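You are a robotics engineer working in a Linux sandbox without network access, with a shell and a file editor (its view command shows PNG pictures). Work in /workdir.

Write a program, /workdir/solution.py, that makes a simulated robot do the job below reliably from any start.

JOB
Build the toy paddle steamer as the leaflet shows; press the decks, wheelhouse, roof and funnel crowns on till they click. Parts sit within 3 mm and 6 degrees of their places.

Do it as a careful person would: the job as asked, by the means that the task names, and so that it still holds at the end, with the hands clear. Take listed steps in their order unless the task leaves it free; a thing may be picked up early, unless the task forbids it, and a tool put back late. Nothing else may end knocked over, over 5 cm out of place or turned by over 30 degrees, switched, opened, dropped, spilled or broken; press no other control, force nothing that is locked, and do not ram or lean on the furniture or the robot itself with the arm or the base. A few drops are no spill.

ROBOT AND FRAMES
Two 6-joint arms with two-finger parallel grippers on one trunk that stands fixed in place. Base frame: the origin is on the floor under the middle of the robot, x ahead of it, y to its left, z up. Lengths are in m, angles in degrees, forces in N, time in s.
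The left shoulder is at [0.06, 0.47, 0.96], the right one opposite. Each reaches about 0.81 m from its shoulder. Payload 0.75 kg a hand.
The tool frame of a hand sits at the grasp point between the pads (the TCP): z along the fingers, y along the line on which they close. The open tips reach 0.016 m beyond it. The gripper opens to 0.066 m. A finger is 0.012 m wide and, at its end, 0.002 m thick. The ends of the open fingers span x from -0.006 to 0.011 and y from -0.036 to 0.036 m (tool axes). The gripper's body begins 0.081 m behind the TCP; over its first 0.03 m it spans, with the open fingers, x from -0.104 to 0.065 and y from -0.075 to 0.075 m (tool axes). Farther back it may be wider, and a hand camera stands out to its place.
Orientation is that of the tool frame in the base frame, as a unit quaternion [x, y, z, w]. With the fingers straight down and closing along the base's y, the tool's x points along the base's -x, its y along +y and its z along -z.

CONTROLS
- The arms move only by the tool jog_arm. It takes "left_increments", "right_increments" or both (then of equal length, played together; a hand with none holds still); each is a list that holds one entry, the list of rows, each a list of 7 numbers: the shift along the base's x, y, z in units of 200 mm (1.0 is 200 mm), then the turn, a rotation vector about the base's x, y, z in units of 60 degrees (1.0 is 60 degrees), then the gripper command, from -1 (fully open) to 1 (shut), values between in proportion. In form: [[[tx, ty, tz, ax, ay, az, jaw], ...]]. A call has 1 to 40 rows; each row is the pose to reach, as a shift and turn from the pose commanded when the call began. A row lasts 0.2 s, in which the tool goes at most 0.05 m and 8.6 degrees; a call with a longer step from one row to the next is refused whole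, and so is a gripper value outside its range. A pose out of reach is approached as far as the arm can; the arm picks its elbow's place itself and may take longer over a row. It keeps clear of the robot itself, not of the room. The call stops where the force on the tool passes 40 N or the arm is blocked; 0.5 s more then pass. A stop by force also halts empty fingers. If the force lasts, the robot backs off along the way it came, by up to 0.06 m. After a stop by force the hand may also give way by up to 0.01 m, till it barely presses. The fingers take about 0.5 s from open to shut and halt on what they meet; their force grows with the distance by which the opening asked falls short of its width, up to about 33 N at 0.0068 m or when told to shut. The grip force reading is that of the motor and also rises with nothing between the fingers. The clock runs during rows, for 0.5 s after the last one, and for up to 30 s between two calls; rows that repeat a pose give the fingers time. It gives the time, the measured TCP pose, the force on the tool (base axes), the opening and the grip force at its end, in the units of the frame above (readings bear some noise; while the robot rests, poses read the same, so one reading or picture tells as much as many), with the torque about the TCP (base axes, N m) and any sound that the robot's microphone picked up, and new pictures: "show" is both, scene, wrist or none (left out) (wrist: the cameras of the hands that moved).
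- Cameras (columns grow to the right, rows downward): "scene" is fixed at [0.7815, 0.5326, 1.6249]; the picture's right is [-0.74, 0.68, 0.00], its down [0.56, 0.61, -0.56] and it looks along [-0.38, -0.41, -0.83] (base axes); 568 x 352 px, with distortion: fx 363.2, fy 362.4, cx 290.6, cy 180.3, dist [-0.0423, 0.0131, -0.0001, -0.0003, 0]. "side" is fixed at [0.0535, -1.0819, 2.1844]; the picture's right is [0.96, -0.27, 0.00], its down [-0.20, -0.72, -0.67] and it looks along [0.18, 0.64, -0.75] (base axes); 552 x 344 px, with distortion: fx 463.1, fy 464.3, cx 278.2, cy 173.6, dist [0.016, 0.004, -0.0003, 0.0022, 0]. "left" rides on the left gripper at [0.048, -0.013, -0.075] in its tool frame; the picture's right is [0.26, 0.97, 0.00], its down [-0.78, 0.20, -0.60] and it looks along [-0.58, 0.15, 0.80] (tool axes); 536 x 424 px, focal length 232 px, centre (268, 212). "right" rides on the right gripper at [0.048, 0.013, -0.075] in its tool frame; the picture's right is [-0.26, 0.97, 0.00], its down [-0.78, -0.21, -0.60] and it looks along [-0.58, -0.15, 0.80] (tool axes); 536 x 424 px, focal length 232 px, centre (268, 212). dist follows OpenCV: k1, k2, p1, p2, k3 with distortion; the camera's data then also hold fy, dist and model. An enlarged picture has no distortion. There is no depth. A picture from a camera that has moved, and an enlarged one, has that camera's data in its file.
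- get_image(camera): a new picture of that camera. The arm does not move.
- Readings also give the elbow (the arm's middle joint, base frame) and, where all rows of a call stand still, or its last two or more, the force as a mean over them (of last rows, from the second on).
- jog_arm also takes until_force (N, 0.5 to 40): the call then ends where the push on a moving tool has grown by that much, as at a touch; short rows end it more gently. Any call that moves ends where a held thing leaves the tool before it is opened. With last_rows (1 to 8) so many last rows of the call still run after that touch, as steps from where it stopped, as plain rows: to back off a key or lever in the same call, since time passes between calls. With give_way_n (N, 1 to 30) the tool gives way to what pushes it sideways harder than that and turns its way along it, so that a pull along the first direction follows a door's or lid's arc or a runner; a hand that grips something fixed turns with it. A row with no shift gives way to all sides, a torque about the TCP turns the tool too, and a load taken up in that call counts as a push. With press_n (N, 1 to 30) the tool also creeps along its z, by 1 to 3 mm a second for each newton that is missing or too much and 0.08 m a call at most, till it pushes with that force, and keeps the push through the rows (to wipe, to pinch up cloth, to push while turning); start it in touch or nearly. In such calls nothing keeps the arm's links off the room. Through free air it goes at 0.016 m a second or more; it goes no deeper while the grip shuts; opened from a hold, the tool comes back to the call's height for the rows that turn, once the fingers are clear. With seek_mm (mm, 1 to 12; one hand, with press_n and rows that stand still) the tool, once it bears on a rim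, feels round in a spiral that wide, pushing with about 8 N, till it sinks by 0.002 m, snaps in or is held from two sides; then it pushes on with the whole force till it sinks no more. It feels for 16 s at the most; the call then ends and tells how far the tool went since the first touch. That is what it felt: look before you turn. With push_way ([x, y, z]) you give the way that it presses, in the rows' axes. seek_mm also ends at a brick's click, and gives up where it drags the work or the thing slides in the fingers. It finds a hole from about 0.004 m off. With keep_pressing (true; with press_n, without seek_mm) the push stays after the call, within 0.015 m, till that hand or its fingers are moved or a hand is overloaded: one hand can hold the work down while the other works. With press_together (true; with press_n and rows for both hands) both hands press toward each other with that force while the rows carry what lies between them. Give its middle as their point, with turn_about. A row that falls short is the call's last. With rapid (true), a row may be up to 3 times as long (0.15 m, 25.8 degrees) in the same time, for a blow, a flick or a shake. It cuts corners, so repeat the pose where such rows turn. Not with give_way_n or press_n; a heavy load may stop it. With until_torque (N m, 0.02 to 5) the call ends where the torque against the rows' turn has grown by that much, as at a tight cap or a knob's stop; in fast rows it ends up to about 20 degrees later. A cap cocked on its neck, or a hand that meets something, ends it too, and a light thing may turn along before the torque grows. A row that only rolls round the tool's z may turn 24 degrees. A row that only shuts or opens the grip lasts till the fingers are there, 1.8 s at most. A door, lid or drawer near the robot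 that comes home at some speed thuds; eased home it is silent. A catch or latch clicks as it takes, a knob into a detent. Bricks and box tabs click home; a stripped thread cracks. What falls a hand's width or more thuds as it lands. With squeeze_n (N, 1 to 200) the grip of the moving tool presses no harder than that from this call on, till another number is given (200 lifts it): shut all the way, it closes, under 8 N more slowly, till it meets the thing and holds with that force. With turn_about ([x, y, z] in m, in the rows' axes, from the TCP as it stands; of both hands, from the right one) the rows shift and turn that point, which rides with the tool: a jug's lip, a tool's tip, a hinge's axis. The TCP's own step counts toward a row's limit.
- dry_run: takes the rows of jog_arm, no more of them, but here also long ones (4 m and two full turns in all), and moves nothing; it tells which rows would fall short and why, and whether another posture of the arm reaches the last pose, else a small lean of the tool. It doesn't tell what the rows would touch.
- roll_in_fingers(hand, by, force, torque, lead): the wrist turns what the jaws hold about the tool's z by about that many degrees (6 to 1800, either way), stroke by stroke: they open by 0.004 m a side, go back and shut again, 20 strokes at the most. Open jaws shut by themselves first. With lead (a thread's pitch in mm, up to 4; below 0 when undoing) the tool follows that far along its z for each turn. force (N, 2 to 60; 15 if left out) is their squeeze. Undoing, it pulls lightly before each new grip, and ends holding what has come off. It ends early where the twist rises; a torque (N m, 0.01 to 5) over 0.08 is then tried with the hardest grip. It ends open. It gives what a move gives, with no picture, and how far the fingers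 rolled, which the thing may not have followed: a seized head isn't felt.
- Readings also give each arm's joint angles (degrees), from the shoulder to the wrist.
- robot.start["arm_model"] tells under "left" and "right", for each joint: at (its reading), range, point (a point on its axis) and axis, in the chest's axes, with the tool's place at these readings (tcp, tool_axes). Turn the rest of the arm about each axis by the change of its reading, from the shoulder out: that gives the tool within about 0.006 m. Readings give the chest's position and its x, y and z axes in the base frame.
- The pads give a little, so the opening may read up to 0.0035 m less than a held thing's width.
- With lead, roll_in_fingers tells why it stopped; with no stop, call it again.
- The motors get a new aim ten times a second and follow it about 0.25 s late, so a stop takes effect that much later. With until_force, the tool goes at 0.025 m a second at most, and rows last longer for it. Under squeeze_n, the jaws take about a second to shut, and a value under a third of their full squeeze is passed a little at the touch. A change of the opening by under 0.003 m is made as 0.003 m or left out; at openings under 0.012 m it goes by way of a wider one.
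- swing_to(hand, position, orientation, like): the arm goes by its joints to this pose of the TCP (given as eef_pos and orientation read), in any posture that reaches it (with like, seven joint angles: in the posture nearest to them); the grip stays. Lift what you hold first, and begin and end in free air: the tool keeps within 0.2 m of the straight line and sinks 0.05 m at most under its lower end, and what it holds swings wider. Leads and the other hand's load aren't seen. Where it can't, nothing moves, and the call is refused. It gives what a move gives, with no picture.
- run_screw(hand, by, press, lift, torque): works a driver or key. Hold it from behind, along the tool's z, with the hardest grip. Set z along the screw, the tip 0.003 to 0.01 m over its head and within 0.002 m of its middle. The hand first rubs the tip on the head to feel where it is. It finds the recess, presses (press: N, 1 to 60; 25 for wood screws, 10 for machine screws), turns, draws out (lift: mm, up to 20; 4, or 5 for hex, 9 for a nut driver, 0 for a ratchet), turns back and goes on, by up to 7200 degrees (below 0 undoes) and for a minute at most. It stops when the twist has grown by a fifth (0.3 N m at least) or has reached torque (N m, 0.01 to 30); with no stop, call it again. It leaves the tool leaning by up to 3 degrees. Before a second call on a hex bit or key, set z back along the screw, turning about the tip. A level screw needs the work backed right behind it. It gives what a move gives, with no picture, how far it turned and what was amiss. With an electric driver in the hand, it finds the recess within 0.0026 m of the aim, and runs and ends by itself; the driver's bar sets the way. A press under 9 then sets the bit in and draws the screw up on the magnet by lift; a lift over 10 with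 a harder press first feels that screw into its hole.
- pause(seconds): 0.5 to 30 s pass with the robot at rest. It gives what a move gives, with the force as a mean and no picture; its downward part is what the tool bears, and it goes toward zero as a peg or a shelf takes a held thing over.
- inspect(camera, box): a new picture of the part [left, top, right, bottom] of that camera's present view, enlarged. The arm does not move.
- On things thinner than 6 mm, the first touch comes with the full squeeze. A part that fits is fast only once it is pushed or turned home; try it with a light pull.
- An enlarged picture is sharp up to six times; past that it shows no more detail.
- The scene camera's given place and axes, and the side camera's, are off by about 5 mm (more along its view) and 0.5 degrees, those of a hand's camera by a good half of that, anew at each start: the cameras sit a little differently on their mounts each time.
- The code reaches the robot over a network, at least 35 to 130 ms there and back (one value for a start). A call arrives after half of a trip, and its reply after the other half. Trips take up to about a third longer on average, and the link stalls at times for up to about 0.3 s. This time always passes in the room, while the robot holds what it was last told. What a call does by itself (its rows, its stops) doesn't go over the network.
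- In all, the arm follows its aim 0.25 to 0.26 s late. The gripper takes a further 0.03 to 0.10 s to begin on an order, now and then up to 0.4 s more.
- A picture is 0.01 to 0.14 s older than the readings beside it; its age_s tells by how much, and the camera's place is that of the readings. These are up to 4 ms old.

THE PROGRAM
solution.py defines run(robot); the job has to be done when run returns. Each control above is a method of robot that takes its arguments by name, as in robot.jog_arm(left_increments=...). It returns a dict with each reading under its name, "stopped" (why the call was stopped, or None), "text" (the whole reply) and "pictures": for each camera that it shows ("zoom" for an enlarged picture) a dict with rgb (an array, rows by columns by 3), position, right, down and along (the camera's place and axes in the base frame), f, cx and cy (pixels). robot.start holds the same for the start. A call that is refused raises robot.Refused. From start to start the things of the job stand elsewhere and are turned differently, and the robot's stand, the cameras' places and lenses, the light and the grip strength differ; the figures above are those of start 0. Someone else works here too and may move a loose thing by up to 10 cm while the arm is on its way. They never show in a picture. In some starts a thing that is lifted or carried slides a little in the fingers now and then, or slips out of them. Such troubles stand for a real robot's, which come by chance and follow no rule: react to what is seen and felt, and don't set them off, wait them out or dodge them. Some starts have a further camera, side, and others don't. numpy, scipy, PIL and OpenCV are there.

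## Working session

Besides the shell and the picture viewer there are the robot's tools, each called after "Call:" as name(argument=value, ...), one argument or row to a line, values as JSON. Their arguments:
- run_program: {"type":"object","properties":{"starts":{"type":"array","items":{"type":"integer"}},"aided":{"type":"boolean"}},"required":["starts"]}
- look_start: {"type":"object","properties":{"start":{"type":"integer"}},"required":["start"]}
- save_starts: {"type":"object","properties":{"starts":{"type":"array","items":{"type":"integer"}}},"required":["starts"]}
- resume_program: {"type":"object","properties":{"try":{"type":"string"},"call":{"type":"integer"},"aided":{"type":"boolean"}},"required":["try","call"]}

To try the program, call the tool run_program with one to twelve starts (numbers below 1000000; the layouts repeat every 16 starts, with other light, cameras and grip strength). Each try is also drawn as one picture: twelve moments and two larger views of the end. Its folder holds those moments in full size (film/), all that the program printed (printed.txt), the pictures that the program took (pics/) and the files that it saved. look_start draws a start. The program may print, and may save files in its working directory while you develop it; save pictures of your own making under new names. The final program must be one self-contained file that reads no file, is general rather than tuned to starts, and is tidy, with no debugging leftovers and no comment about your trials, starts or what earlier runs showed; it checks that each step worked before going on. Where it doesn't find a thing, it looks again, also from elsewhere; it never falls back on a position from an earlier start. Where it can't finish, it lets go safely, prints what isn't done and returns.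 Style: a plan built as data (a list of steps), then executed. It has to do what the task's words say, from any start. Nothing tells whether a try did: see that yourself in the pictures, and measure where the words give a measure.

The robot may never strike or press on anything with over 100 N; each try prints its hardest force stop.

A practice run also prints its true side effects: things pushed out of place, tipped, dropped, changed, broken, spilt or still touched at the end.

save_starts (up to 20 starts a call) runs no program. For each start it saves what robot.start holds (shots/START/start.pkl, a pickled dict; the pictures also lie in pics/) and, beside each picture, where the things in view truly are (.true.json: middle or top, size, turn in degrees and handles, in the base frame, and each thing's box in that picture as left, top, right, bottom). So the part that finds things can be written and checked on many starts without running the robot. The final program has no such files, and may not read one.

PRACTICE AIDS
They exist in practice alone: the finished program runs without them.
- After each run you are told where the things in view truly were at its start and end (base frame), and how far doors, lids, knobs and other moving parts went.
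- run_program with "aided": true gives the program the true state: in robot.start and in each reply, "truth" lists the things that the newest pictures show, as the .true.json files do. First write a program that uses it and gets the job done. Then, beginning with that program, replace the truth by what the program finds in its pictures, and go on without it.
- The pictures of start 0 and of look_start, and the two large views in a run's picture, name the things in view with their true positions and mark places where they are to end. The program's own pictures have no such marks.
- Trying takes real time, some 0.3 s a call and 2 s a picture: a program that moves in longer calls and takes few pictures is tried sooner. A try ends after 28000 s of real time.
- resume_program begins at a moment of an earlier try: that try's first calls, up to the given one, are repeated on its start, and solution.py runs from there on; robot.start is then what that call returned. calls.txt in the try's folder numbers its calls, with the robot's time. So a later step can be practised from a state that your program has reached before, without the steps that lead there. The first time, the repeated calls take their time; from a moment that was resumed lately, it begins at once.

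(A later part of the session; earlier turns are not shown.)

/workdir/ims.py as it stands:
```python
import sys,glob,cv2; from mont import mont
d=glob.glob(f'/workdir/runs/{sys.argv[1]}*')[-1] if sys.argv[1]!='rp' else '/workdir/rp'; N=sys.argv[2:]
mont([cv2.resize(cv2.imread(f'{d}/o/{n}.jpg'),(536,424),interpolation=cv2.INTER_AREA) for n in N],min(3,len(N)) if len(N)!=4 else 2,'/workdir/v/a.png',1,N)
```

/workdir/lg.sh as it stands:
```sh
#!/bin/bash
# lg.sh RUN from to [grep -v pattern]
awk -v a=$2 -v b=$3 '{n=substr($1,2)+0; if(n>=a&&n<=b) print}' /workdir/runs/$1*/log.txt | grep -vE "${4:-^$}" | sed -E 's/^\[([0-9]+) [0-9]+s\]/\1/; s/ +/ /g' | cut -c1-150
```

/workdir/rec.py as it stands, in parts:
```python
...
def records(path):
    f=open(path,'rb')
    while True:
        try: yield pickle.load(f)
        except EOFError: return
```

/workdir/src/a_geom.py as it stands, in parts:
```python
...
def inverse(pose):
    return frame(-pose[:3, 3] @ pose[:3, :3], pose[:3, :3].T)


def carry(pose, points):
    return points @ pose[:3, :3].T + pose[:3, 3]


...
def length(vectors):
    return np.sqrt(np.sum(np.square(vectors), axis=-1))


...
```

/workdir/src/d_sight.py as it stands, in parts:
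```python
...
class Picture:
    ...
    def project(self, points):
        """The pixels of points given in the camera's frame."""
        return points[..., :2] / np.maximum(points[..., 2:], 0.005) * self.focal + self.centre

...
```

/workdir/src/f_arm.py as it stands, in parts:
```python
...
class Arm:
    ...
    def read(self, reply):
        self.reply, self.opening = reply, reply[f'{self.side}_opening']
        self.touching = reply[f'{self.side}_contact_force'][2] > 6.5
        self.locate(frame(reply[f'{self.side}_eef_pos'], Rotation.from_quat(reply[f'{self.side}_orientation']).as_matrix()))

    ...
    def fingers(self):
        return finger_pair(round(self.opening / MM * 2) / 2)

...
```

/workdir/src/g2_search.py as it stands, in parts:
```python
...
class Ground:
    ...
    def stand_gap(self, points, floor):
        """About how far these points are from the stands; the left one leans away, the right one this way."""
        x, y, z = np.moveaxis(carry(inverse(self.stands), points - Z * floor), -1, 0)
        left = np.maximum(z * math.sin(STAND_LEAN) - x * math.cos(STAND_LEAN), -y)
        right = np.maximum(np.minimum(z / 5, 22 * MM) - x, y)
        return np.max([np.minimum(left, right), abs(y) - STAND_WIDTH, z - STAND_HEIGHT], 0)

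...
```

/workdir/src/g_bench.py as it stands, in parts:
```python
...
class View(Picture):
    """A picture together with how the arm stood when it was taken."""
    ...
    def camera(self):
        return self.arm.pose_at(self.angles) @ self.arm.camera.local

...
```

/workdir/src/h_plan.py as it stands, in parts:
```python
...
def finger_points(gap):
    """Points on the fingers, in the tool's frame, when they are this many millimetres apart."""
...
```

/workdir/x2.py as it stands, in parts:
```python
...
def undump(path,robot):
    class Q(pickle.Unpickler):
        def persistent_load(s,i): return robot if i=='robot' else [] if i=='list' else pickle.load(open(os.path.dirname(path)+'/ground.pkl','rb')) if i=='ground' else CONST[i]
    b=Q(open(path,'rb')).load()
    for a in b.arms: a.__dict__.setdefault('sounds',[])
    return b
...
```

View /workdir/v/a.png

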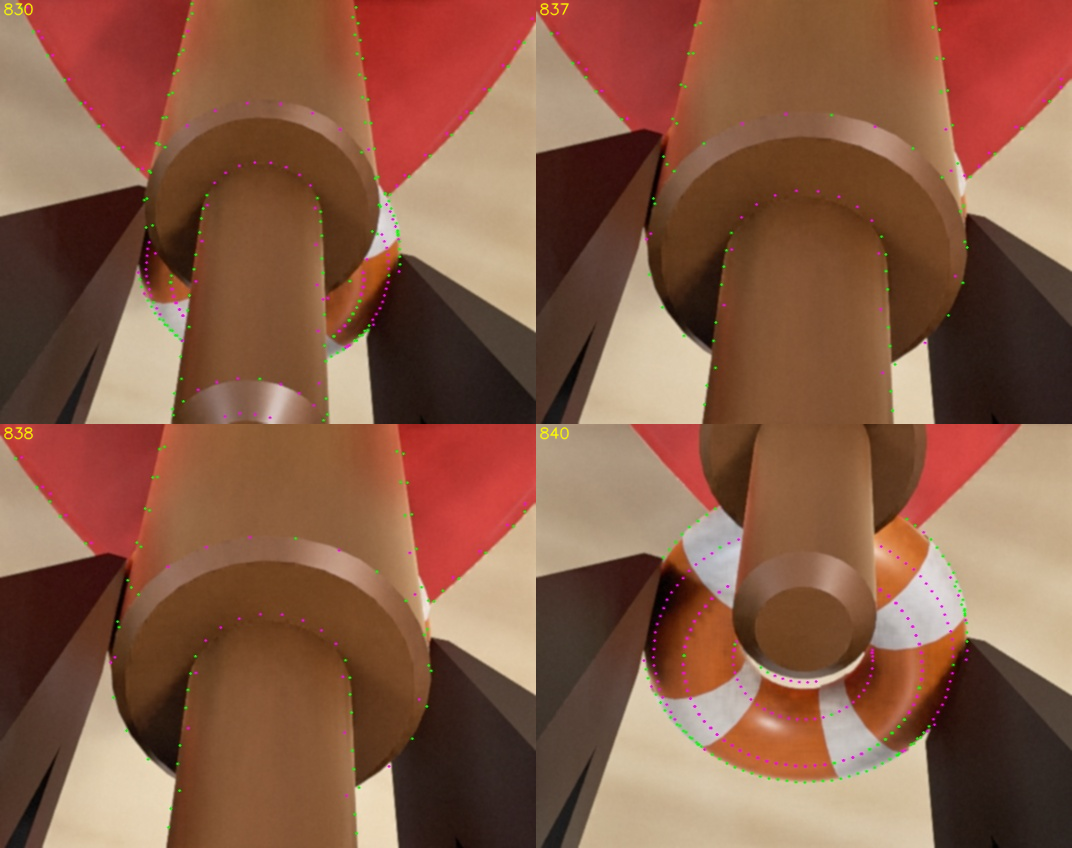

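```bash
cd /workdir && cat src/h_plan.py
```

```text
from g2_search import *


# ---------------------------------------------------------------- keeping clear of things

CLEARANCES = np.array([0, 1, 2, 3, 5, 8]) * MM
CROWDING = np.array([np.inf, 12, 5, 2.5, 1, 0.4, 0])    # the cost of keeping none, one, ... of them


class Relief:
    """The height of the table and some things on a grid of millimetres, and the leaflet stands behind."""

    def __init__(self, placed, ground, floor):
        self.ground, self.floor, self.corner = ground, floor, ground.GRID[0, 0, :2]
        heights = np.full(np.multiply(ground.depth.shape, round(ground.CELL / MM)), floor, np.float32)
        self.layers = [heights]
        for shape, pose in placed:
            cells = self.cells(carry(pose, shape.corners))
            (x0, y0), (x1, y1) = np.min(cells, 1), np.max(cells, 1) + 1
            beneath = np.mgrid[x0:x1, y0:y1].reshape(2, -1).T * MM + self.corner
            eye = carry(pose, shape.middle) + 100 * Z
            rays = unit(np.insert(beneath, 2, floor, 1) - eye)
            top = eye[2] + cast([(shape, shifted(pose, -eye))], rays)[0] * rays[:, 2]
            heights[x0:x1, y0:y1] = np.maximum(heights[x0:x1, y0:y1], top.reshape(x1 - x0, y1 - y0))
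        for step in np.diff(CLEARANCES):
            disc = cv2.getStructuringElement(cv2.MORPH_ELLIPSE, (2 * round(step / MM) + 1,) * 2)
            self.layers.append(cv2.dilate(self.layers[-1], disc) + np.float32(step / 2))

    def cells(self, points):
        return tuple(np.clip((points[..., axis] - self.corner[axis]) / MM + 0.5, 0, size - 1).astype(int)
                     for axis, size in enumerate(self.layers[0].shape))

    def headroom(self, points, layer=-1):
        """How far each set of points could sink before it touches a layer."""
        return (points[..., 2] - self.layers[layer][self.cells(points)]).min(-1)

    def bumps(self, shape, poses):
        """Whether a shape that slid to each of these poses would have run into anything."""
        points = carry_all(poses, skin_points(shape)[::3])
        return (self.headroom(points, 0) < -3 * MM) | (self.ground.stand_gap(points, self.floor).min(-1) < 0)

    def crowding(self, poses, gap):
        """The cost of the clearance that the hand keeps at each of these poses."""
        fingers, body = carry_all(poses, finger_points(round(gap / MM))), carry_all(poses, HAND_BODY)
        cells = np.ravel_multi_index(self.cells(fingers), self.layers[0].shape)
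        kept = sum((fingers[..., 2] > layer.take(cells)).all(-1) for layer in self.layers)
        near, far = (self.ground.stand_gap(points, self.floor).min(-1) for points in (fingers[..., ::2, :], body[..., HAND_CORNERS, :]))
        cost = CROWDING[np.minimum(kept, np.searchsorted(CLEARANCES, near / 2))] + 15 * np.exp(-abs(far) / (10 * MM))
        return np.where((self.headroom(body) > 0) & (far > 6 * MM), cost, np.inf)


@functools.cache
def finger_points(gap):
    """Points on the fingers, in the tool's frame, when they are this many millimetres apart."""
    points = []
    for solid in finger_pair(gap).solids:
        first, last = solid.body.outlines[[0, -1]]
        for share in (0, 0.05, 0.12, 0.2, 0.3, 0.42, 0.56, 0.7, 0.85) if solid.exact else (0, 0.3, 0.6):
            outline = (first + share * (last - first)) * (1 if solid.exact else (1.3, 1, 1))
            count = 2 if solid.exact and share < 0.25 else 4
            points += [outline + k / count * (np.roll(outline, 1, 0) - outline) for k in range(count)]
    return np.concatenate(points)


def box_points(x0, x1, half_y, z0, z1):
    """Points on the sides and the front of a box in the tool's frame (mm)."""
    grid = np.mgrid[x0:x1:1j * ((x1 - x0) // 18 + 2), -half_y:half_y:1j * (half_y // 9 + 2), z0:z1:1j * ((z0 - z1) // 22 + 2)]
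    shell = np.ones(grid.shape[1:], bool)
    shell[1:-1, 1:-1, 1:] = False
    return grid[:, shell].T * MM


HAND_BODY = np.concatenate([box_points(-28, 28, 77, -79, -112), box_points(36, 70, 34, -64, -112),
                            box_points(-106, -36, 32, -84, -140), box_points(-40, 45, 40, -125, -215)])
HAND_CORNERS = ConvexHull(HAND_BODY).vertices


@functools.cache
def skin_points(shape):
    """Points all over the convex skin of a shape."""
    hull = ConvexHull(shape.corners)
    shares = np.random.default_rng(0).dirichlet([0.6] * 3, 300)
    points = np.r_[shape.corners, (shares @ hull.points[hull.simplices]).reshape(-1, 3)]
    return points[np.unique(points // (7 * MM), axis=0, return_index=True)[1]]


# ---------------------------------------------------------------- choosing grasps

LOWEST = np.array([-120, -70, -55, -165, 19, -165]) * DEG
HIGHEST = np.array([120, 66, 80, 165, 118, 165]) * DEG
TRUNK_ROOM = 0.195                                          # how far ahead of the shoulders a hand clears the trunk
SKEWS = (0, 5, -5, 10, -10, 16, -16, 22, -22)               # how far the closing fingers can turn a lying part
OPENINGS = ((16 * MM, 0), (10 * MM, 0.4), (6 * MM, 2))      # how much wider than a part to open, and the cost


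@dataclass
class Grasps:
    poses: np.ndarray       # of the tool in the part's frame, by grasp and by look-alike turn of the part
    widths: np.ndarray
    costs: np.ndarray       # by grasp and by opening


@functools.cache
def grasps_of(kind):
    """All the ways in which the hand can hold a part without touching the rest of it."""
    def grazes(pose, gap, shifts):
        return any(kind.shape.contains(carry(pose, finger_points(round(gap)) + shift * MM)) for shift in shifts)

    poses, widths, costs = [], [], []
    pitches = Rotation.from_rotvec(np.outer(np.arange(0, 360, 5), Y * DEG)).as_matrix()
    for point, heading, width, cost in kind.pinches:
        if heading == 'up':
            bases = [turn(X * 90 * DEG), turn(-X * 90 * DEG)]
        else:
            headings = np.arange(0, 360, 15) if heading is None else np.array([heading, heading + 180])
            bases = [turn(Z * (angle - 90) * DEG) for angle in headings[:max(1, len(headings) // kind.symmetry)]]
        rotations = (np.array(bases)[:, None] @ pitches).reshape(-1, 3, 3)
        for pose in frame(np.array(point) * MM - rotations @ PINCH, rotations):
            row = []
            for spare, extra in OPENINGS[::-1]:
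                if grazes(pose, min(width + spare / MM, WIDEST / MM), (Z / 2, 2 * X, -2 * X, 2 * Y, -2 * Y)):
                    break
                row.insert(0, cost + extra)
            if row and not grazes(pose, width + 1.5, (X, -X)) and not kind.shape.contains(carry(pose, HAND_BODY)):
                poses.append(kind.turns @ pose)
                widths.append(width * MM)
                costs.append([np.inf] * (len(OPENINGS) - len(row)) + row)
    return Grasps(np.array(poses), np.array(widths), np.array(costs))


def strain(arm, poses):
    """How awkward these tool poses, and those a little above them, are for the arm; inf if out of reach."""
    result, downward = np.full(poses.shape[:-2], np.inf), poses[..., 2, 2] < -0.5
    poses = poses[downward]
    sight = unit(poses[:, :3, :3] @ (PINCH - arm.camera.base[:3, 3]))
    total = (np.arccos(np.minimum(-poses[:, 2, 2], 1)) / (22 * DEG)) ** 2 + 5 * np.maximum(-sight[:, 2] - 0.85, 0)
    ahead = (poses[:, :3, 3] - 0.085 * poses[:, :3, 2] - arm.shoulder.pose[:3, 3])[:, 0]
    total += np.exp(np.minimum((TRUNK_ROOM - ahead) / (6 * MM), 9))
    for lift in (0, 50):
        angles = arm.angles_for(at(z=lift) @ poses)
        spare = np.minimum(angles - LOWEST, HIGHEST - angles).min(-1)
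        total += np.where(spare > 0, np.exp(-abs(spare) / (8 * DEG)), np.inf)
    result[downward] = total
    return result


@dataclass
class Holds:
    """For each grasp of a part at one pose: its cost, its best look-alike, the tool's pose and the gap."""
    costs: np.ndarray
    twins: np.ndarray
    tools: np.ndarray
    gaps: np.ndarray


def holds(arm, relief, kind, pose, skews=(0,)):
    """Rate the grasps of a part at a pose; the closing fingers may have to turn it by one of `skews`."""
    grasps = grasps_of(kind)
    count, square = len(grasps.poses), pose @ grasps.poses @ frame(PINCH)
    best = Holds(np.full(count, np.inf), np.zeros(count, int), np.zeros((count, 4, 4)), np.zeros(count))
    for skew in np.multiply(skews, DEG):
        tools = frame(square[..., :3, 3], turn(Z * skew) @ square[..., :3, :3]) @ frame(-PINCH)
        strains = strain(arm, tools) + abs(skew) / (2 * DEG)
        if skew:
            rows = np.flatnonzero(strains.min(1) < best.costs)
            strains[rows] += 10 * relief.bumps(kind.shape, tools[rows, :1] @ np.linalg.inv(grasps.poses[rows, :1]))
        for width, (opening, (spare, _)) in itertools.product(set(grasps.widths), enumerate(OPENINGS)):
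            gap = min((width + 12 * MM * math.sin(abs(skew))) / math.cos(skew) + spare, WIDEST)
            least = strains + np.where(grasps.widths == width, grasps.costs[:, opening], np.inf)[:, None]
            for twins in np.argsort(least, 1).T:
                rows = np.flatnonzero(least[np.arange(count), twins] + 0.2 < best.costs)
                if not len(rows):
                    break
                costs = least[rows, twins[rows]] + relief.crowding(tools[rows, twins[rows]], gap)
                rows, costs = rows[costs < best.costs[rows]], costs[costs < best.costs[rows]]
                best.costs[rows], best.gaps[rows] = costs, gap
                best.twins[rows], best.tools[rows] = twins[rows], tools[rows, twins[rows]]
    return best


# ---------------------------------------------------------------- choosing places and routes

HANDLING = 5    # the cost of one more pick and place


def stretch(arm, points, axes=None):
    """A quick guess at the strain of working at these points, the hand leaning only along `axes` if given."""
    offset = (points - SHOULDERS[arm.side])[..., :2]
    way, least = unit(offset) if axes is None else axes[..., :2], np.inf
    for tilt in range(-50, 51, 10):
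        wrist = length(offset - 0.215 * math.sin(tilt * DEG) * way)
        least = np.minimum(least, (tilt / 22) ** 2 + np.exp(np.maximum(wrist - 0.565, 0.25 - wrist) / 0.015))
    return least


def places(kind, ups, ground, floor, taken):
    """Poses at which a part could rest on the table, by attitude and spot, and the room around each."""
    rotations = attitudes(kind, ups)
    spots = ground.GRID[::4, ::4][ground.depth[::4, ::4] > 30 * MM]
    heights = floor - (kind.shape.corners @ rotations[:, 2].T).min(0)
    poses = frame(spots + heights[:, None, None] * Z, rotations[:, None])
    room = np.min([ndimage.distance_transform_edt(~ground.under(taken)) * ground.CELL, ground.depth,
                   ground.stand_gap(ground.GRID, 0) - 10 * MM], 0)
    outline = skin_points(kind.shape)
    outline = outline[::1 + len(outline) // 150]
    return poses, np.array([room[ground.cells(carry_all(row, outline))].min(-1) for row in poses])


def resting_places(bench, thing, ups, taken):
    """A choice of free places on the table that suit either arm or both, and what each costs."""
    poses, room = places(thing.kind, ups, bench.ground, bench.floor, taken)
    costs = np.where(room > 8 * MM, 8 * np.exp(-room.clip(0) / 0.022), np.inf)
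    costs += 3 * length(poses[..., :3, 3] - thing.pose[:3, 3]) + 5 * np.exp(-bench.ground.inland(poses[..., 3]) / 0.03)
    costs += np.where(abs(poses[..., 2, 2]) > 0.9, {MAST: np.inf, PILLAR: 2 * HANDLING}.get(thing.kind, 0), 0)
    left, right = (stretch(arm, poses[0, :, :3, 3]) for arm in bench.arms)
    chosen = {pair for guess in (2 * left, left + right, (left + right) / 3, 2 * right)
              for pair in enumerate((costs + guess).argmin(1))}
    return {Step('table', thing.kind, 'table', inverse(bench.table.pose) @ poses[pair], 0): costs[pair]
            for pair in sorted(chosen) if costs[pair] < np.inf}


def hindrance(corners, thing):
    """How steeply something with these corners rises beside a part."""
    return np.max((corners[:, 2] - thing.middle[2]) / (length((corners - thing.middle)[:, :2]) + 10 * MM)).clip(0)


def berth_gap(sites, thing):
    """How much room, beyond what the hand needs, a loose part has beside a hull at each of these sites."""
    outline = thing.corners[ConvexHull(thing.corners[:, :2]).vertices]
    local = (np.r_[outline, (outline + np.roll(outline, 1, 0)) / 2] - sites[..., None, :3, 3]) @ sites[..., :3, :3]
    gap = length(np.stack([local[..., 0] - local[..., 0].clip(-125 * MM, 102 * MM), local[..., 1]], -1)).min(-1) - 36 * MM
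    built = itertools.takewhile(lambda step: step.kind is not thing.kind, PLAN)
    return gap - 14 * MM - 0.25 * max((BERTHS[step.name][2, 3] for step in built), default=0)


def haulage(sites, thing, fetch, bring):
    """The cost of taking a part to a hull at each of these sites.

    `fetch` and `bring` are the costs of holding it where it lies and where it belongs, by arm, grasp and site.
    """
    gap, layovers = berth_gap(sites, thing), {MAST: 20, PILLAR: 4, MAIN_DECK: 6}.get(thing.kind, 2)
    passed = 2 * (min(np.min(fetch), 40) + np.min(bring, (0, 1))) + HANDLING * layovers
    direct = 2 * np.maximum(fetch, bring).min((0, 1)) + HANDLING * 2 * np.exp(-gap.clip(0) / 0.012)
    return np.where(gap > 0, np.minimum(direct, passed), passed)


def promising_sites(bench, hull, parts):
    """Some different poses of the hull that seem within reach, and the cost of having it stand there."""
    sites, room = places(HULL, (HULL.up,), bench.ground, bench.floor, [rack.corners for rack in bench.of_kind(RACK)])
    costs = np.r_[0, HANDLING + 8 * np.exp(-room[room > 15 * MM] / 0.022)]
    sites = np.r_[[hull.pose], sites[room > 15 * MM]]
    costs += (np.arccos(np.clip(sites[:, :3, 0] @ hull.pose[:3, 0], -1, 1)) / (70 * DEG)) ** 2
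    costs += 130 * np.exp(-bench.ground.inland(sites[:, :3, 3]) / 0.045)
    guesses = costs.copy()
    for step, thing in parts.items():
        berths = (sites @ BERTHS[step.name])[None, :, :3, 3]
        axes = sites[:, :3, 0] if step.kind in (MOTOR, BALLAST, MAIN_DECK, WHEEL, SALOON) else None
        guesses += haulage(sites, thing, [[[stretch(arm, thing.middle)]] for arm in bench.arms],
                           [stretch(arm, berths, axes) for arm in bench.arms])
    ends, chosen = carry_all(sites, np.array([X, -X]) * 0.1), []
    for _ in range(20):
        chosen.append(guesses.argmin())
        guesses[length(ends - ends[chosen[-1]]).max(1) < 30 * MM] = np.inf
    return sites[chosen], costs[chosen]


def building_site(bench, hull):
    """Where the hull should stand, away from the table's edge, for the arms to reach all seats with least handling."""
    def grasp_costs(kind, pose, placed, skews=(0,)):
        relief = Relief(placed + racks, bench.ground, bench.floor)
        return np.array([holds(arm, relief, kind, pose, skews).costs for arm in bench.arms])

    racks = [(rack.shape, rack.pose) for rack in bench.of_kind(RACK)]
    supply = {kind: iter(bench.of_kind(kind)) for kind in KIT}
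    parts = {step: thing for step in PLAN if (thing := next(supply[step.kind], None))}
    (sites, costs), boat = promising_sites(bench, hull, parts), [(HULL.shape, at())]
    for step, thing in parts.items():
        berth = BERTHS[step.name]
        bring = [grasp_costs(step.kind, site @ berth, [(shape, site @ pose) for shape, pose in boat]) for site in sites]
        costs += haulage(sites, thing, grasp_costs(step.kind, thing.pose, [], SKEWS)[..., None], np.stack(bring, -1))
        boat.append((step.kind.shape, berth))
    bench.site_costs = costs  # DEV
    return sites[costs.argmin()]


@dataclass
class Errand:
    """Something that an arm is to do with a part."""
    arm: Arm
    thing: Thing
    cost: float             # of the part's whole way
    reach: np.ndarray       # the tool's pose in the part's frame when it gets there
    gaps: tuple             # how wide to open when coming and when leaving

    def source(self, height):
        """The tool's pose this far (mm) above where it meets the part."""
        return at(z=height) @ self.thing.pose @ self.reach


@dataclass
class Tow(Errand):
    """Pulling a part over the table with the shut fingers behind it."""
    pull: np.ndarray        # the tool's shift
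    result: np.ndarray      # where the part should end


@dataclass
class Leg(Errand):
    """One pick and place."""
    step: Step              # where it leads
    carrier: Node           # what is to bear the part there
    width: float
    grasp: np.ndarray       # the tool's pose in the part's frame once the fingers are closed
    twin: np.ndarray        # the look-alike turn of the part that is to match the seat
    offset: np.ndarray = field(default_factory=at)      # how to aim off the seat, in the carrier's frame

    def target(self, height):
        """The tool's pose that has the held part this far (mm) above its seat."""
        return self.carrier.pose @ at(z=height) @ self.offset @ self.step.seat @ inverse(self.thing.local @ self.twin)

    @property
    def miss(self):
        """How far the part is from its seat (mm)."""
        middle = self.thing.shape.middle
        return (carry(inverse(self.carrier.pose) @ self.thing.pose @ self.twin, middle) - carry(self.step.seat, middle)) / MM

    @property
    def engaged(self):
        return length(self.miss[:2]) < 3 and abs(self.miss[2]) < self.step.depth - 2.2


def cheapest(errands):
    return min(filter(None, errands), key=lambda errand: errand.cost, default=None)


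def first_leg(bench, relief, thing, stops):
    """The start of the cheapest way to bring a part to a final stop, or None.

    A stop is (its step, its pose, its cost, whether it is final).
    """
    steps, poses, extras, finals = zip((None, thing.pose, 0, False), *stops)
    grasps = grasps_of(thing.kind)
    skews = (0,) if thing.kind.symmetry == ROUND and thing.upright else SKEWS
    rated = [[holds(arm, relief, thing.kind, pose, (0,) if index else skews) for index, pose in enumerate(poses)]
             for arm in bench.arms]
    costs = np.array([[hold.costs for hold in row] for row in rated]) * (1 + np.c_[[final and step.depth > 0 for step, final in zip(steps, finals)]])
    costs += bench.whim * bench.random.exponential(size=(2, 1, costs.shape[2]))
    legs = np.array([(costs[:, [start]] + costs).min((0, 2)) for start in range(len(poses))]) + HANDLING + extras
    legs += 3 * bench.whim * bench.random.exponential(size=len(poses))
    totals, following, _ = csgraph.dijkstra(legs.T, indices=np.flatnonzero(finals), min_only=True, return_predecessors=True)
    if totals[0] == np.inf:
        return None
    stop = following[0]
    side, row = np.unravel_index((costs[:, 0] + costs[:, stop]).argmin(), costs[:, 0].shape)
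    start, end = rated[side][0], rated[side][stop]
    grasp, last = (grasps.poses[row, hold.twins[row]] for hold in (start, end))
    return Leg(bench.arms[side], thing, totals[0], inverse(thing.pose) @ start.tools[row], (start.gaps[row], end.gaps[row]),
               steps[stop], bench.fitted[steps[stop].onto], grasps.widths[row], grasp, grasp @ inverse(last))


def easiest_hold(bench, relief, kind, pose):
    return min(holds(arm, relief, kind, pose, SKEWS).costs.min() for arm in bench.arms)


@functools.cache
def hooks():
    """Poses of the shut fingers from which they can pull on a point at the origin, against the x axis."""
    turns = [turn(turn(Z * way * DEG) @ Y * -lean * DEG) @ turn(Z * spin * DEG) @ turn(Y * math.pi)
             for lean in range(6, 50, 7) for way in range(-40, 41, 20) for spin in range(-90, 91, 45)]
    poses = frame(rotation=np.array(turns)) @ frame(-PINCH)
    poses = shifted(poses, np.outer(carry_all(poses, finger_points(0))[..., 2].min(1), -Z))
    return np.concatenate([at(x=behind) @ poses for behind in range(10, 32, 4)])


def tows(bench, thing, ignored=()):
    """The ways to pull a part that cannot be grasped to where it can."""
    def rate(relief, tools):
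        rows = np.isfinite(costs)
        costs[rows] += relief.crowding(tools[rows], 0)

    whole, around = bench.relief(*ignored), bench.relief(thing, *ignored)
    present = easiest_hold(bench, around, thing.kind, thing.pose)
    level = np.r_[thing.middle[:2], thing.corners[:, 2].min() + 3 * MM]
    for arm, bearing, share in itertools.product(bench.arms, range(-60, 61, 15), (0.12, 0.3, 0.5, 0.7, 0.88)):
        x, y, _ = level - SHOULDERS[arm.side]
        heading = turn(Z * (math.atan2(y, x) + bearing * DEG))
        away, across = heading[:, 0], (thing.corners - level) @ heading[:, 1]
        eye = level + heading @ (0.3, across.min() + share * np.ptp(across), 0)
        (depth,), _, _, (normal,) = cast([(thing.shape, shifted(thing.pose, -eye))], -away[None])
        for distance in np.array([15, 30, 45]) * MM if normal @ away > 0.85 else ():
            touch, pull = eye - depth * away, -(distance + 5 * MM) * away
            swing = np.cross(touch - level, -away) / (length(touch - level) ** 2 + 0.6 * thing.shape.radius ** 2)
            result = frame(touch - distance * away, turn(distance * swing)) @ shifted(thing.pose, -touch)
            if around.bumps(thing.shape, result) or bench.ground.inland(level + pull) < 20 * MM:
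                break
            tools = frame(touch, heading) @ hooks()
            costs = strain(arm, tools) + strain(arm, shifted(tools, pull)) + 2 * abs(tools[:, :3, 1] @ away)
            rate(whole, tools)
            rate(around, shifted(tools, pull))
            if costs.min() < np.inf and (hold := easiest_hold(bench, around, thing.kind, result)) < present - 2:
                reach = inverse(thing.pose) @ tools[costs.argmin()]
                yield Tow(arm, thing, costs.min() + 2 * hold, reach, (0, 0), pull, result)


def blocker(bench, thing):
    """A neighbour that has to go before a part can be grasped or pulled, if there is one."""
    others = sorted(set(bench.loose) - {thing}, key=lambda other: -hindrance(other.corners, thing))[:4]
    for count in range(len(others) + 1):
        gone = others[:count]
        if easiest_hold(bench, bench.relief(thing, *gone), thing.kind, thing.pose) < np.inf or any(tows(bench, thing, gone)):
            return gone[-1:]
    return []
```

```bash
cd /workdir && cat src/g_bench.py src/i_look.py
```

```text
from f_arm import *


# ---------------------------------------------------------------- the things on the table

class Thing(Node):
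    def __init__(self, kind, parent, base, covariance):
        super().__init__(parent.belief, parent, base, covariance)
        self.kind, self.shape = kind, kind.shape
        self.riders, self.whole = [], kind.shape

    def take_aboard(self, part):
        """From now on be recognised together with a part that was fitted."""
        pose = inverse(self.pose) @ part.pose
        self.riders.append(part)
        self.whole = Shape(*self.whole.solids, *(solid.moved(pose, part.kind is not WHEEL) for solid in part.shape.solids))

    @property
    def corners(self):
        return carry(self.pose, self.shape.corners)

    @property
    def middle(self):
        return carry(self.pose, self.shape.middle)

    @property
    def upright(self):
        return abs(self.pose[2, 2]) > 0.95


class View(Picture):
    """A picture together with how the arm stood when it was taken."""

    def __init__(self, picture, wood, arm):
        super().__init__(picture, wood)
        arm.read_picture(picture)
        self.arm, self.angles, self.fingers = arm, arm.angles, arm.fingers

    @property
    def camera(self):
        return self.arm.pose_at(self.angles) @ self.arm.camera.local

    def scene(self, things):
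        """The things and the fingers as (shape, pose in the camera's frame)."""
        inward = inverse(self.camera)
        return ([(thing.shape, inward @ thing.pose) for thing in things]
                + [(self.fingers, inverse(self.arm.camera.local))])

    def covers(self, things):
        """For each colour, a generous mask of where the things and the fingers have it."""
        masks = {}
        for shape, pose in self.scene(things):
            for solid in shape.solids:
                corners = carry(pose, solid.body.corners)
                if corners[:, 2].min() > 0 or shape is self.fingers:
                    polygon = cv2.convexHull(np.rint(self.project(corners)).astype(np.int32))
                    mask = masks.setdefault(solid.colour, np.zeros(self.size[::-1], np.uint8))
                    cv2.polylines(cv2.fillConvexPoly(mask, polygon, 1), [polygon], True, 1, 3 + round(self.focal / 150))
        return masks


GOOD_FIT = 0.58


class Bench:
    """The table, the things on it and the two arms, as far as they are known."""

    def __init__(self, robot):
        self.robot, self.belief = robot, Belief()
        self.table = Node(self.belief, None, at(z=740), spread(0, 0, 10, 0, 0, 0))
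        self.arms = [Arm(robot, self.belief, side) for side in SHOULDERS]
        self.wood = {}
        self.things = []
        self.ground = None

    def note(self, *words): pass  # DEV
    def noted_fit(self, *words): pass  # DEV
    @property
    def floor(self):
        return self.table.pose[2, 3]

    def of_kind(self, kind):
        return [thing for thing in self.things if thing.kind is kind]

    def photograph(self, arm, points=None):
        """A picture from the arm's camera, enlarged about these points if any are given."""
        box = None
        if points is not None:
            whole = self.robot.start['pictures'][arm.side]
            size = np.array(whole['rgb'].shape[1::-1])
            seen = carry(inverse(arm.camera.pose), points)
            pixels = seen[:, :2] / np.maximum(seen[:, 2:], 0.01) * whole['f'] + (whole['cx'], whole['cy'])
            low, high = np.clip([pixels.min(0), pixels.max(0)], 0, size)
            half = size / 2 * np.clip(((high - low + 24) / size).max(), 1 / 6, 1)
            middle = np.clip((low + high) / 2, half, size - half)
            if half[0] < 0.45 * size[0]:
                box = [round(value) for value in (*middle - half, *middle + half)]
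        if box:
            picture = self.robot.inspect(camera=arm.side, box=box)['pictures']['zoom']
        else:
            picture = self.robot.get_image(camera=arm.side)['pictures'][arm.side]
        return View(picture, self.wood[arm], arm)

    def measure(self, view, thing, slack=None):
        """Refine a thing's pose from a view; tells how well it fits, or None if it is hidden.

        `slack` is the covariance of a jump that the thing may have made.
        """
        def fitted():
            fit = fit_shape(view, thing.whole, *thing.doubt_from(arm.camera), others)
            return fit if fit and len(fit.outline.local) >= 16 else None

        arm, others = view.arm, view.scene(other for other in self.things if other not in [thing] + thing.riders)
        arm.suppose(view.angles)
        fit = fitted()
        if fit and slack is not None:
            covariance = self.belief.covariance.copy()
            thing.loosen(slack)
            rival = fitted()
            if rival and rival.quality > GOOD_FIT and rival.closeness > fit.closeness + 0.03 + 8 / len(rival.outline.local):
                self.note('JUMP', thing.kind.name, '%.2f>%.2f' % (rival.quality, fit.quality))  # DEV
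                fit = rival
            else:
                self.belief.covariance = covariance
        self.noted_fit(view, thing, fit)  # DEV
        if fit and fit.quality > GOOD_FIT:
            self.belief.absorb(arm.camera, thing, fit.pose, fit.information, fit.pull)
        arm.suppose(arm.angles)
        return fit.quality if fit else None

    def measure_fingers(self, view):
        """Find from the fingers' picture how the camera sits on its hand."""
        arm = view.arm
        fit = fit_shape(view, view.fingers, *arm.tool.doubt_from(arm.camera), [])
        if fit and fit.quality > GOOD_FIT:
            self.belief.absorb(arm.camera, arm.tool, fit.pose, fit.information / 3, fit.pull / 3)
from h_plan import *


# ---------------------------------------------------------------- getting about and taking stock

# Places to look from with the left hand (x, y, lean); the right hand has their mirror images.
NEAR_STATIONS = [(0.30, 0.04, 0), (0.27, 0.20, 0), (0.27, 0.36, 0), (0.36, 0.50, 0), (0.38, 0.28, 0)]
FAR_STATIONS = [(0.44, 0.06, 15), (0.52, 0.20, 10), (0.50, 0.36, 0)]
LOOKING_HEIGHT = 0.96
PARKING = (0.3, 0.4, 1.0)
WRIST = -Z * LINKS[5, 0]
SWAY = 12 * MM * np.array([X, -X, Y, -Y])
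CRUISING = 62 * MM                              # how high an empty hand passes over the table at least
PROGRESS = np.linspace(-0.2, 1.2, 85)           # along a route, which dwells at both of its ends
LEDGES = tuple(range(0, 112, 4))                # heights at which a fallen part may lie (mm)


def stance(arm, x, y, z, lean=0):
    """A pose with the fingers about downward, mirrored for the right arm."""
    side = np.sign(SHOULDERS[arm.side][1])
    return frame((x, side * y, z), turn(-Z * side * 15 * DEG) @ turn(Y * (180 - lean) * DEG))


class Lookout(Bench):
    """A bench whose arms move clear of things and look for them."""

    def __init__(self, robot):
        super().__init__(robot)
        self.fitted = {'table': self.table}
        self.parked = set()
        self.astray = []
        self.random = np.random.default_rng(0)

    @property
    def loose(self):
        return [thing for thing in self.things if thing.kind not in (HULL, RACK) and thing not in self.fitted.values()]

    @property
    def missing(self):
        return [kind for kind in dict.fromkeys(KIT) if len(self.of_kind(kind)) < KIT.count(kind)]

    def relief(self, *without):
        things = [thing for thing in self.things + self.astray if thing not in without]
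        return Relief([(thing.shape, thing.pose) for thing in things], self.ground, self.floor)

    def detour(self, arm, poses):
        """The poses of a direct route, raised over the things and drawn back from the stands on the way."""
        hand = [HAND_BODY, finger_points(round(max(arm.gap, arm.opening) / MM))]
        hand = np.concatenate(hand + [carry(arm.load.local, skin_points(arm.load.shape))] if arm.load else hand)
        relief, midway = self.relief(arm.load), 1 - 5 * abs(PROGRESS - PROGRESS.clip(0, 1))
        least = 0 if arm.load else CRUISING * np.minimum(length(poses[:, :3, 3] - poses[-1, :3, 3]) / 0.03, 1)
        for retreat in (0, 20, 45, 80, 130):
            path = shifted(poses, np.outer(midway, -retreat * MM * self.ground.stands[:3, 0]))
            points = carry_all(path, hand)
            room = [relief.headroom(points + sway) - 12 * MM for sway in SWAY] + [points[..., 2].min(1) - self.floor - least]
            need = path[:, 2, 3] - np.min(room, 0)
            need = np.minimum(np.maximum.accumulate(need), np.maximum.accumulate(need[::-1])[::-1])
            path[:, 2, 3] = np.maximum(path[:, 2, 3], ndimage.maximum_filter1d(need, 9))
            if self.ground.stand_gap(carry_all(path[midway > 0.99], hand), self.floor).min() > 25 * MM:
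                break
        return path

    def route(self, arm, goal):
        """Joint angles that lead up, across and down to the goal, or to the nearest safe place above it."""
        start, end, shares = arm.pose_at(arm.angles), arm.angles_for(goal), PROGRESS.clip(0, 1)[:, None]
        if np.isnan(end).any():
            raise Mishap('a place is out of reach')
        rotations = np.array([arm.pose_at(angles)[:3, :3] for angles in arm.angles + shares * (end - arm.angles)])
        poses = frame((1 - shares) * carry(start, WRIST) + shares * carry(goal, WRIST) - rotations @ WRIST, rotations)
        poses = self.detour(arm, poses) if self.ground else poses
        wrists = carry_all(poses, WRIST[None])[:, 0] - arm.shoulder.pose[:3, 3]
        poses = shifted(poses, -unit(wrists) * (length(wrists)[:, None] - 0.598).clip(0))
        return arm.angles_for(np.r_[shifted(start, np.linspace(0 * Z, poses[0, :3, 3] - start[:3, 3], 8)), poses])

    def park(self, arm):
        if arm not in self.parked:
            arm.follow(self.route(arm, stance(arm, *PARKING)))
            self.parked.add(arm)

    def travel(self, arm, goal):
        self.park(self.arms[arm is self.arms[0]])
        self.parked.discard(arm)
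        arm.follow(self.route(arm, goal))

    def panorama(self, arm, pose):
        """A wide view from this pose, or from farther off the stands, sharpened where it shows things far away."""
        while self.ground and self.ground.stand_gap(carry(pose, HAND_BODY), self.floor).min() < 45 * MM:
            pose = at(x=-10) @ pose
        self.travel(arm, pose)
        whole = self.robot.get_image(camera=arm.side)['pictures'][arm.side]
        tiles = [(box, self.robot.inspect(camera=arm.side, box=box)['pictures']['zoom'])
                 for box in ([20, 0, 288, 212], [248, 0, 516, 212])]
        if arm not in self.wood:
            self.wood[arm] = wood_colour(whole)
        view = View(sharpened(whole, tiles), self.wood[arm], arm)
        self.measure_fingers(view)
        return view

    def adopt_base(self, clues, poses, known, covariance, least):
        """Adopt the hull or the rack at one of these poses; if it was `known` before, it stays the same thing."""
        poses = np.reshape(poses + ([known.pose] if known else []), (-1, 4, 4))
        found = adopt(self, clues, poses, covariance, least)
        if found and known:
            known.put(self.table, self.things.pop().local, spread(1.5, 1.5, 0.1, 0.05, 0.05, 1))
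            self.things += [known] + known.riders
        return known or found

    def find_rack(self, views):
        """The rack is as wooden as the table, so it is found from the mast and the ring on it."""
        clues, poses = [Clues(view, RACK, self.things) for view in views], []
        for mast, ring in zip(self.of_kind(MAST), self.of_kind(RING)):
            x, y = ring.local[:2, 3] - mast.local[:2, 3]
            poses.append(self.table.pose @ at(*mast.local[:2, 3] / MM, yaw=math.atan2(y, x) / DEG))
        if rack := self.adopt_base(clues, poses, self.fitted.get('rack'), spread(3, 3, 0.1, 0.05, 0.05, 2), 0):
            self.fitted['rack'] = rack

    def find_boat(self, views):
        """Find the hull with all that is fitted to it so far."""
        known = self.fitted.get('hull')
        kind = Kind('boat', known.whole, 'red') if known else HULL
        clues = [Clues(view, kind, self.things) for view in views]
        found = [pair for clue in clues for pair in search([clue], self.ground, self.floor, (HULL.up,), (0,))[:1]]
        poses = [double for _, pose in sorted(found, key=lambda pair: -pair[0])[:4] for double in HULL.doubles(pose)]
        self.adopt_base(clues, poses, known, spread(15, 15, 0.1, 0.05, 0.05, 5), GOOD_FIT)

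    def find_parts(self, kind, views, ups, lifts, tilt, least):
        """Look in the views for the missing parts of a kind, resting within `tilt` degrees of these ways up."""
        clues = [Clues(view, kind, self.things) for view in views]
        found = [(merit, double) for merit, pose in search(clues, self.ground, self.floor, ups, lifts, tilt) if merit > 0.15
                 for double in kind.doubles(pose) if ups is kind.rests or double[2, :3] @ pose[2, :3] > 0.9]
        doubt = spread(4, 4, 0.1 + tilt / 4, tilt, tilt, max(tilt, 5))
        while found and kind in self.missing:
            poses = np.array([pose for _, pose in found])
            middles = carry_all(poses, kind.shape.middle[None])[:, 0]
            rivals = length(middles - middles[0]) < (2 if lifts is LEDGES else 0.6) * kind.shape.radius
            adopt(self, clues, poses[rivals], doubt, max(least, 1 - found[0][0]))
            found = list(itertools.compress(found, ~rivals))

    def review(self, views, least):
        """Forget the loose things that are not where they were, and find what is missing.

        A part is taken to lie flat if that fits with the quality `least`.
        """
        for thing in self.loose:
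            near = [view for view in views if length(view.camera[:3, 3] - thing.middle) < 0.4]
            qualities = [quality for view in near if (quality := self.measure(view, thing)) is not None]
            if len(qualities) > 1 and max(qualities) < GOOD_FIT:
                self.note('GONE', thing.kind.name, qualities)  # DEV
                self.things.remove(thing)
        for kind in self.missing:
            if kind is HULL:
                self.find_boat(views)
            elif kind is RACK:
                self.find_rack(views)
            else:
                tilt = 12 if kind is WHEEL else 3 if any(kind.lifts) else 0.05
                self.find_parts(kind, views, (kind.up,), kind.lifts, tilt, least)
        for lifts, tilt, quality in (((0,), 1, least), (LEDGES, 12, GOOD_FIT)):
            for kind in self.missing:
                if kind not in (HULL, RACK):
                    self.find_parts(kind, views, kind.rests, lifts, tilt, quality)

    def take_stock(self):
        """Look over the whole table with both hands and find the kit."""
        views = []
        for arms, stations in ((self.arms[::-1], NEAR_STATIONS), (self.arms, FAR_STATIONS)):
            views += [self.panorama(arm, stance(arm, x, y, LOOKING_HEIGHT, lean)) for arm in arms for x, y, lean in stations]
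            self.ground = Ground(views, self.things, self.floor)
        self.find_boat(views)
        self.ground = Ground(views, self.things, self.floor)
        self.review(views, GOOD_FIT)
        self.ground = Ground(views, self.things, self.floor)
        self.note('stock', [kind.name for kind in self.missing], self.floor)  # DEV
        views.clear()
        if self.missing:
            self.hunt(np.array([0.45, 0.3, 0]))

    def hunt(self, near):
        """Look from new places, first from close around a point, until nothing is missing."""
        views, (dx, dy) = [], self.random.uniform(-0.025, 0.025, 2)
        for arm in sorted(self.arms, key=lambda arm: stretch(arm, near)):
            arm.gap, y = WIDEST, near[1] * np.sign(SHOULDERS[arm.side][1])
            close = np.array([[stance(arm, near[0] + ahead + dx / 2, y + aside + dy, self.floor + 0.13, lean) for lean in (0, 15, 30)]
                              for ahead, aside in ((0, 0.07), (-0.05, 0), (0, -0.07))])
            close = [poses[strains.argmin()] for poses, strains in zip(close, strain(arm, close)) if strains.min() < 9]
            far = [stance(arm, x + dx, y + dy, LOOKING_HEIGHT - 0.02, lean) for x, y, lean in NEAR_STATIONS + FAR_STATIONS]
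            far = [pose for pose in far if not np.isnan(arm.angles_for(pose)).any()]
            far.sort(key=lambda pose: length((pose[:3, 3] + 0.05 * X - near)[:2]))
            for group in (close + far[:2], far[2:]):
                views += [self.panorama(arm, pose) for pose in group]
                self.review(views, 0.7)
                self.note('hunt', [kind.name for kind in self.missing])  # DEV
                if not self.missing:
                    return
```

```bash
cd /workdir && ./lg.sh 052_start138 352 440 "approach" | grep -E "LEG|MISHAP|grip|inhand|PLACED"; python ims.py 052_start138 324 328
```

```text
352 LEG saloon -> table left cost 30.1 tilt 25/25 skew 5 pinch [20. -0. 17.] spare [17. 16.] [0.55 0.13] [ 0.51 -0.01] real 581 cpu 98 rss 733
365 grip 39.5 40.0
367 inhand [ 0.2 -0. 1.2 -0.2 0.1 -3.4]
368 MISHAP stopped in row 4 (left hand): the held thing left the tool; the commanded pose is now the measured one
385 LEG saloon -> table left cost 30.7 tilt 35/35 skew 0 pinch [20. -0. 17.] spare [10. 16.] [0.55 0.14] [ 0.49 -0.04] real 613 cpu 101 rss 733
389 MISHAP the saloon is not where it was
409 LEG saloon -> table left cost 41.0 tilt 35/35 skew 0 pinch [36. 0. 21.] spare [16. 16.] [0.61 0.08] [ 0.54 -0.01] real 637 cpu 104 rss 733
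425 grip 1.7999999999999998 3.0
427 inhand [ 0.1 1. -2.9 -0.2 0.1 0.3]
439 PLACED table saloon [-1.6 1.7 0. ] [-0. -0. 0.2]
439 LEG saloon -> saloon right cost 14.7 tilt 20/20 skew 0 pinch [ 0. 0. 13.] spare [16. 16.] [ 0.51 -0.03] [ 0.5 -0.16] real 669 cpu 105 rss 733
```

View /workdir/v/a.png

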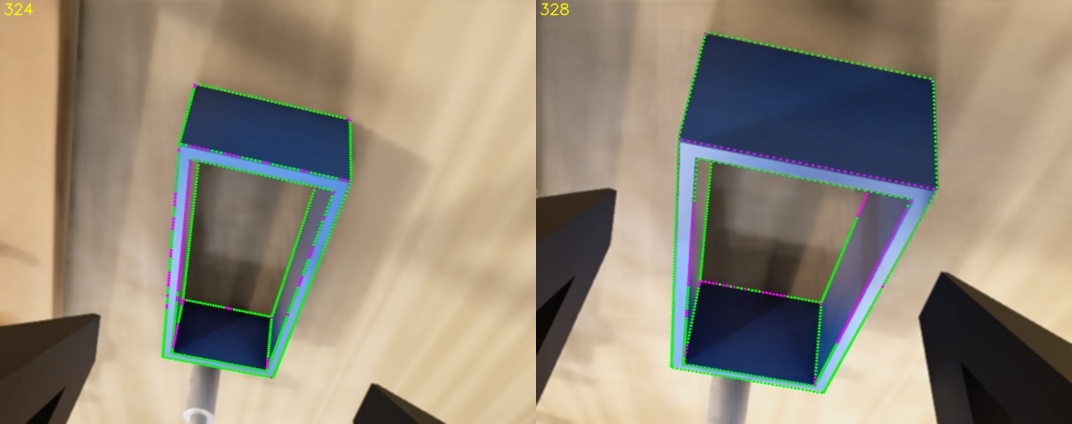

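```bash
cd /workdir && cat > t58.py <<'E'
from x2 import *
class R: pass
r=R(); recs=list(itertools.islice(records('runs/052_start138/rec.pkl'),0,366)); r.start=recs[0][2]
b=undump('runs/052_start138/s/328.pkl',r)
arm=b.arms[0]
for n in (329,330,331,362,363):
    if 'left_eef_pos' not in recs[n][2]: continue
    arm.read(recs[n][2]); T=arm.tool.pose
    print(n,recs[n][2]['left_contact_force'],recs[n][2]['left_moment'],T[:3,3],recs[n][2]['left_joint angles'])
    for t in b.things:
        c=carry(inverse(T),t.corners)/MM
        d=length(c[:,None]-np.r_[HAND_BODY,finger_points(57)][None]/MM)
        if d.min()<22: print('   ',t.kind.name,d.min().round(1),c[d.min(1).argmin()].round())
    print('   stand',b.ground.stand_gap(carry(T,HAND_BODY),b.floor).min())
E
python t58.py
```

```text
329 [-1.8, 1.6, 1.1] [0.04, 0.04, 0.0] [0.552 0.126 0.786] [27.1, 58.4, 0.0, 50.9, 26.8, 67.6, -84.5]
    mast 9.4 [ 19. -62. -47.]
    saloon 12.8 [ 20. -22.  12.]
   stand 0.111985492789716
330 [-2.6, 1.6, 5.5] [0.21, 0.25, 0.0] [0.551 0.125 0.777] [27.1, 59.1, 0.0, 51.3, 27.3, 66.9, -84.7]
    mast 6.0 [ 16. -61. -55.]
    saloon 11.5 [ 17. -21.   4.]
   stand 0.1081561269983114
331 [-1.5, 1.6, 7.4] [0.33, 0.44, 0.0] [0.553 0.125 0.778] [27.0, 59.0, 0.0, 51.3, 27.5, 66.3, -84.8]
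    mast 7.7 [ 15. -63. -55.]
    saloon 9.3 [ 17. -23.   5.]
   stand 0.10710382489994519
362 [0.6, 0.7, 1.6] [0.03, 0.02, 0.01] [0.553 0.127 0.776] [27.1, 59.2, 0.0, 51.2, 26.7, 66.5, -84.6]
    mast 7.7 [ 14. -63. -56.]
    saloon 8.7 [ 15. -22.   4.]
   stand 0.10664804986353535
363 [1.3, -0.6, 1.1] [0.01, 0.05, -0.03] [0.552 0.126 0.774] [27.1, 59.4, 0.0, 51.2, 27.1, 66.4, -85.0]
    mast 8.4 [ 14. -63. -57.]
    saloon 8.9 [ 15. -22.   2.]
   stand 0.10599818657577495
```

```bash
cd /workdir && cat > t59.py <<'E'
from x2 import *
class R: pass
r=R(); it=records('runs/052_start138/rec.pkl'); r.start=next(it)[2]
op=1
for n,(name,kw,out) in enumerate(it,1):
    op=out.get('left_opening',op)
    if name=='get_image' and kw['camera']=='left' and op<0.004: break
print(n,op)
b=undump(f'runs/052_start138/s/{n}.pkl',r); arm=b.arms[0]
v=View(out['pictures']['left'],b.wood[arm],arm)
im=cv2.resize((255*(out['pictures']['left']['rgb'][...,::-1]/255.)**0.5).astype(np.uint8),None,fx=2,fy=2,interpolation=cv2.INTER_CUBIC)
P=lambda p:(v.project(carry(inverse(arm.camera.local),np.array(p)))*2+.5).astype(np.int32)
for s in arm.fingers.solids:
    for o in s.body.outlines: cv2.polylines(im,[P(o)],True,(0,255,0),1)
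for sg in (1,-1):
    cv2.polylines(im,[P(np.array([(19.3,sg*(27.2+1),-40),(28,sg*31.8,-48),(29,sg*35.8,-57),(22,sg*43,-73)])*MM)],False,(255,0,255),1)
cv2.imwrite('v/a.png',im)
E
python t59.py
```

```text
1023 0.0182Traceback (most recent call last):
  File "/workdir/t59.py", line 9, in <module>
    b=undump(f'runs/052_start138/s/{n}.pkl',r); arm=b.arms[0]
  File "/workdir/x2.py", line 53, in undump
    b=Q(open(path,'rb')).load()
        ~~~~^^^^^^^^^^^
FileNotFoundError: [Errno 2] No such file or directory: 'runs/052_start138/s/1023.pkl'
```

View /workdir/v/a.png

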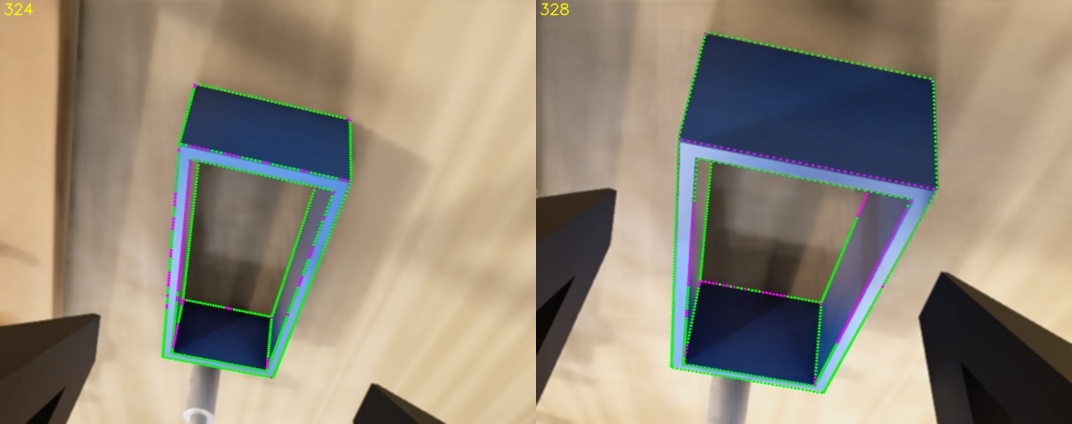

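```bash
cd /workdir && sed -i "s/op<0.004/op<0.012/; s/sg\*(27.2+1)/sg*(27.2+op*500)/; s/sg\*31.8/sg*(30.8+op*500)/; s/sg\*35.8/sg*(34.8+op*500)/; s/sg\*43/sg*(42+op*500)/" t59.py && python t59.py
```

```text
582 0.0105
```

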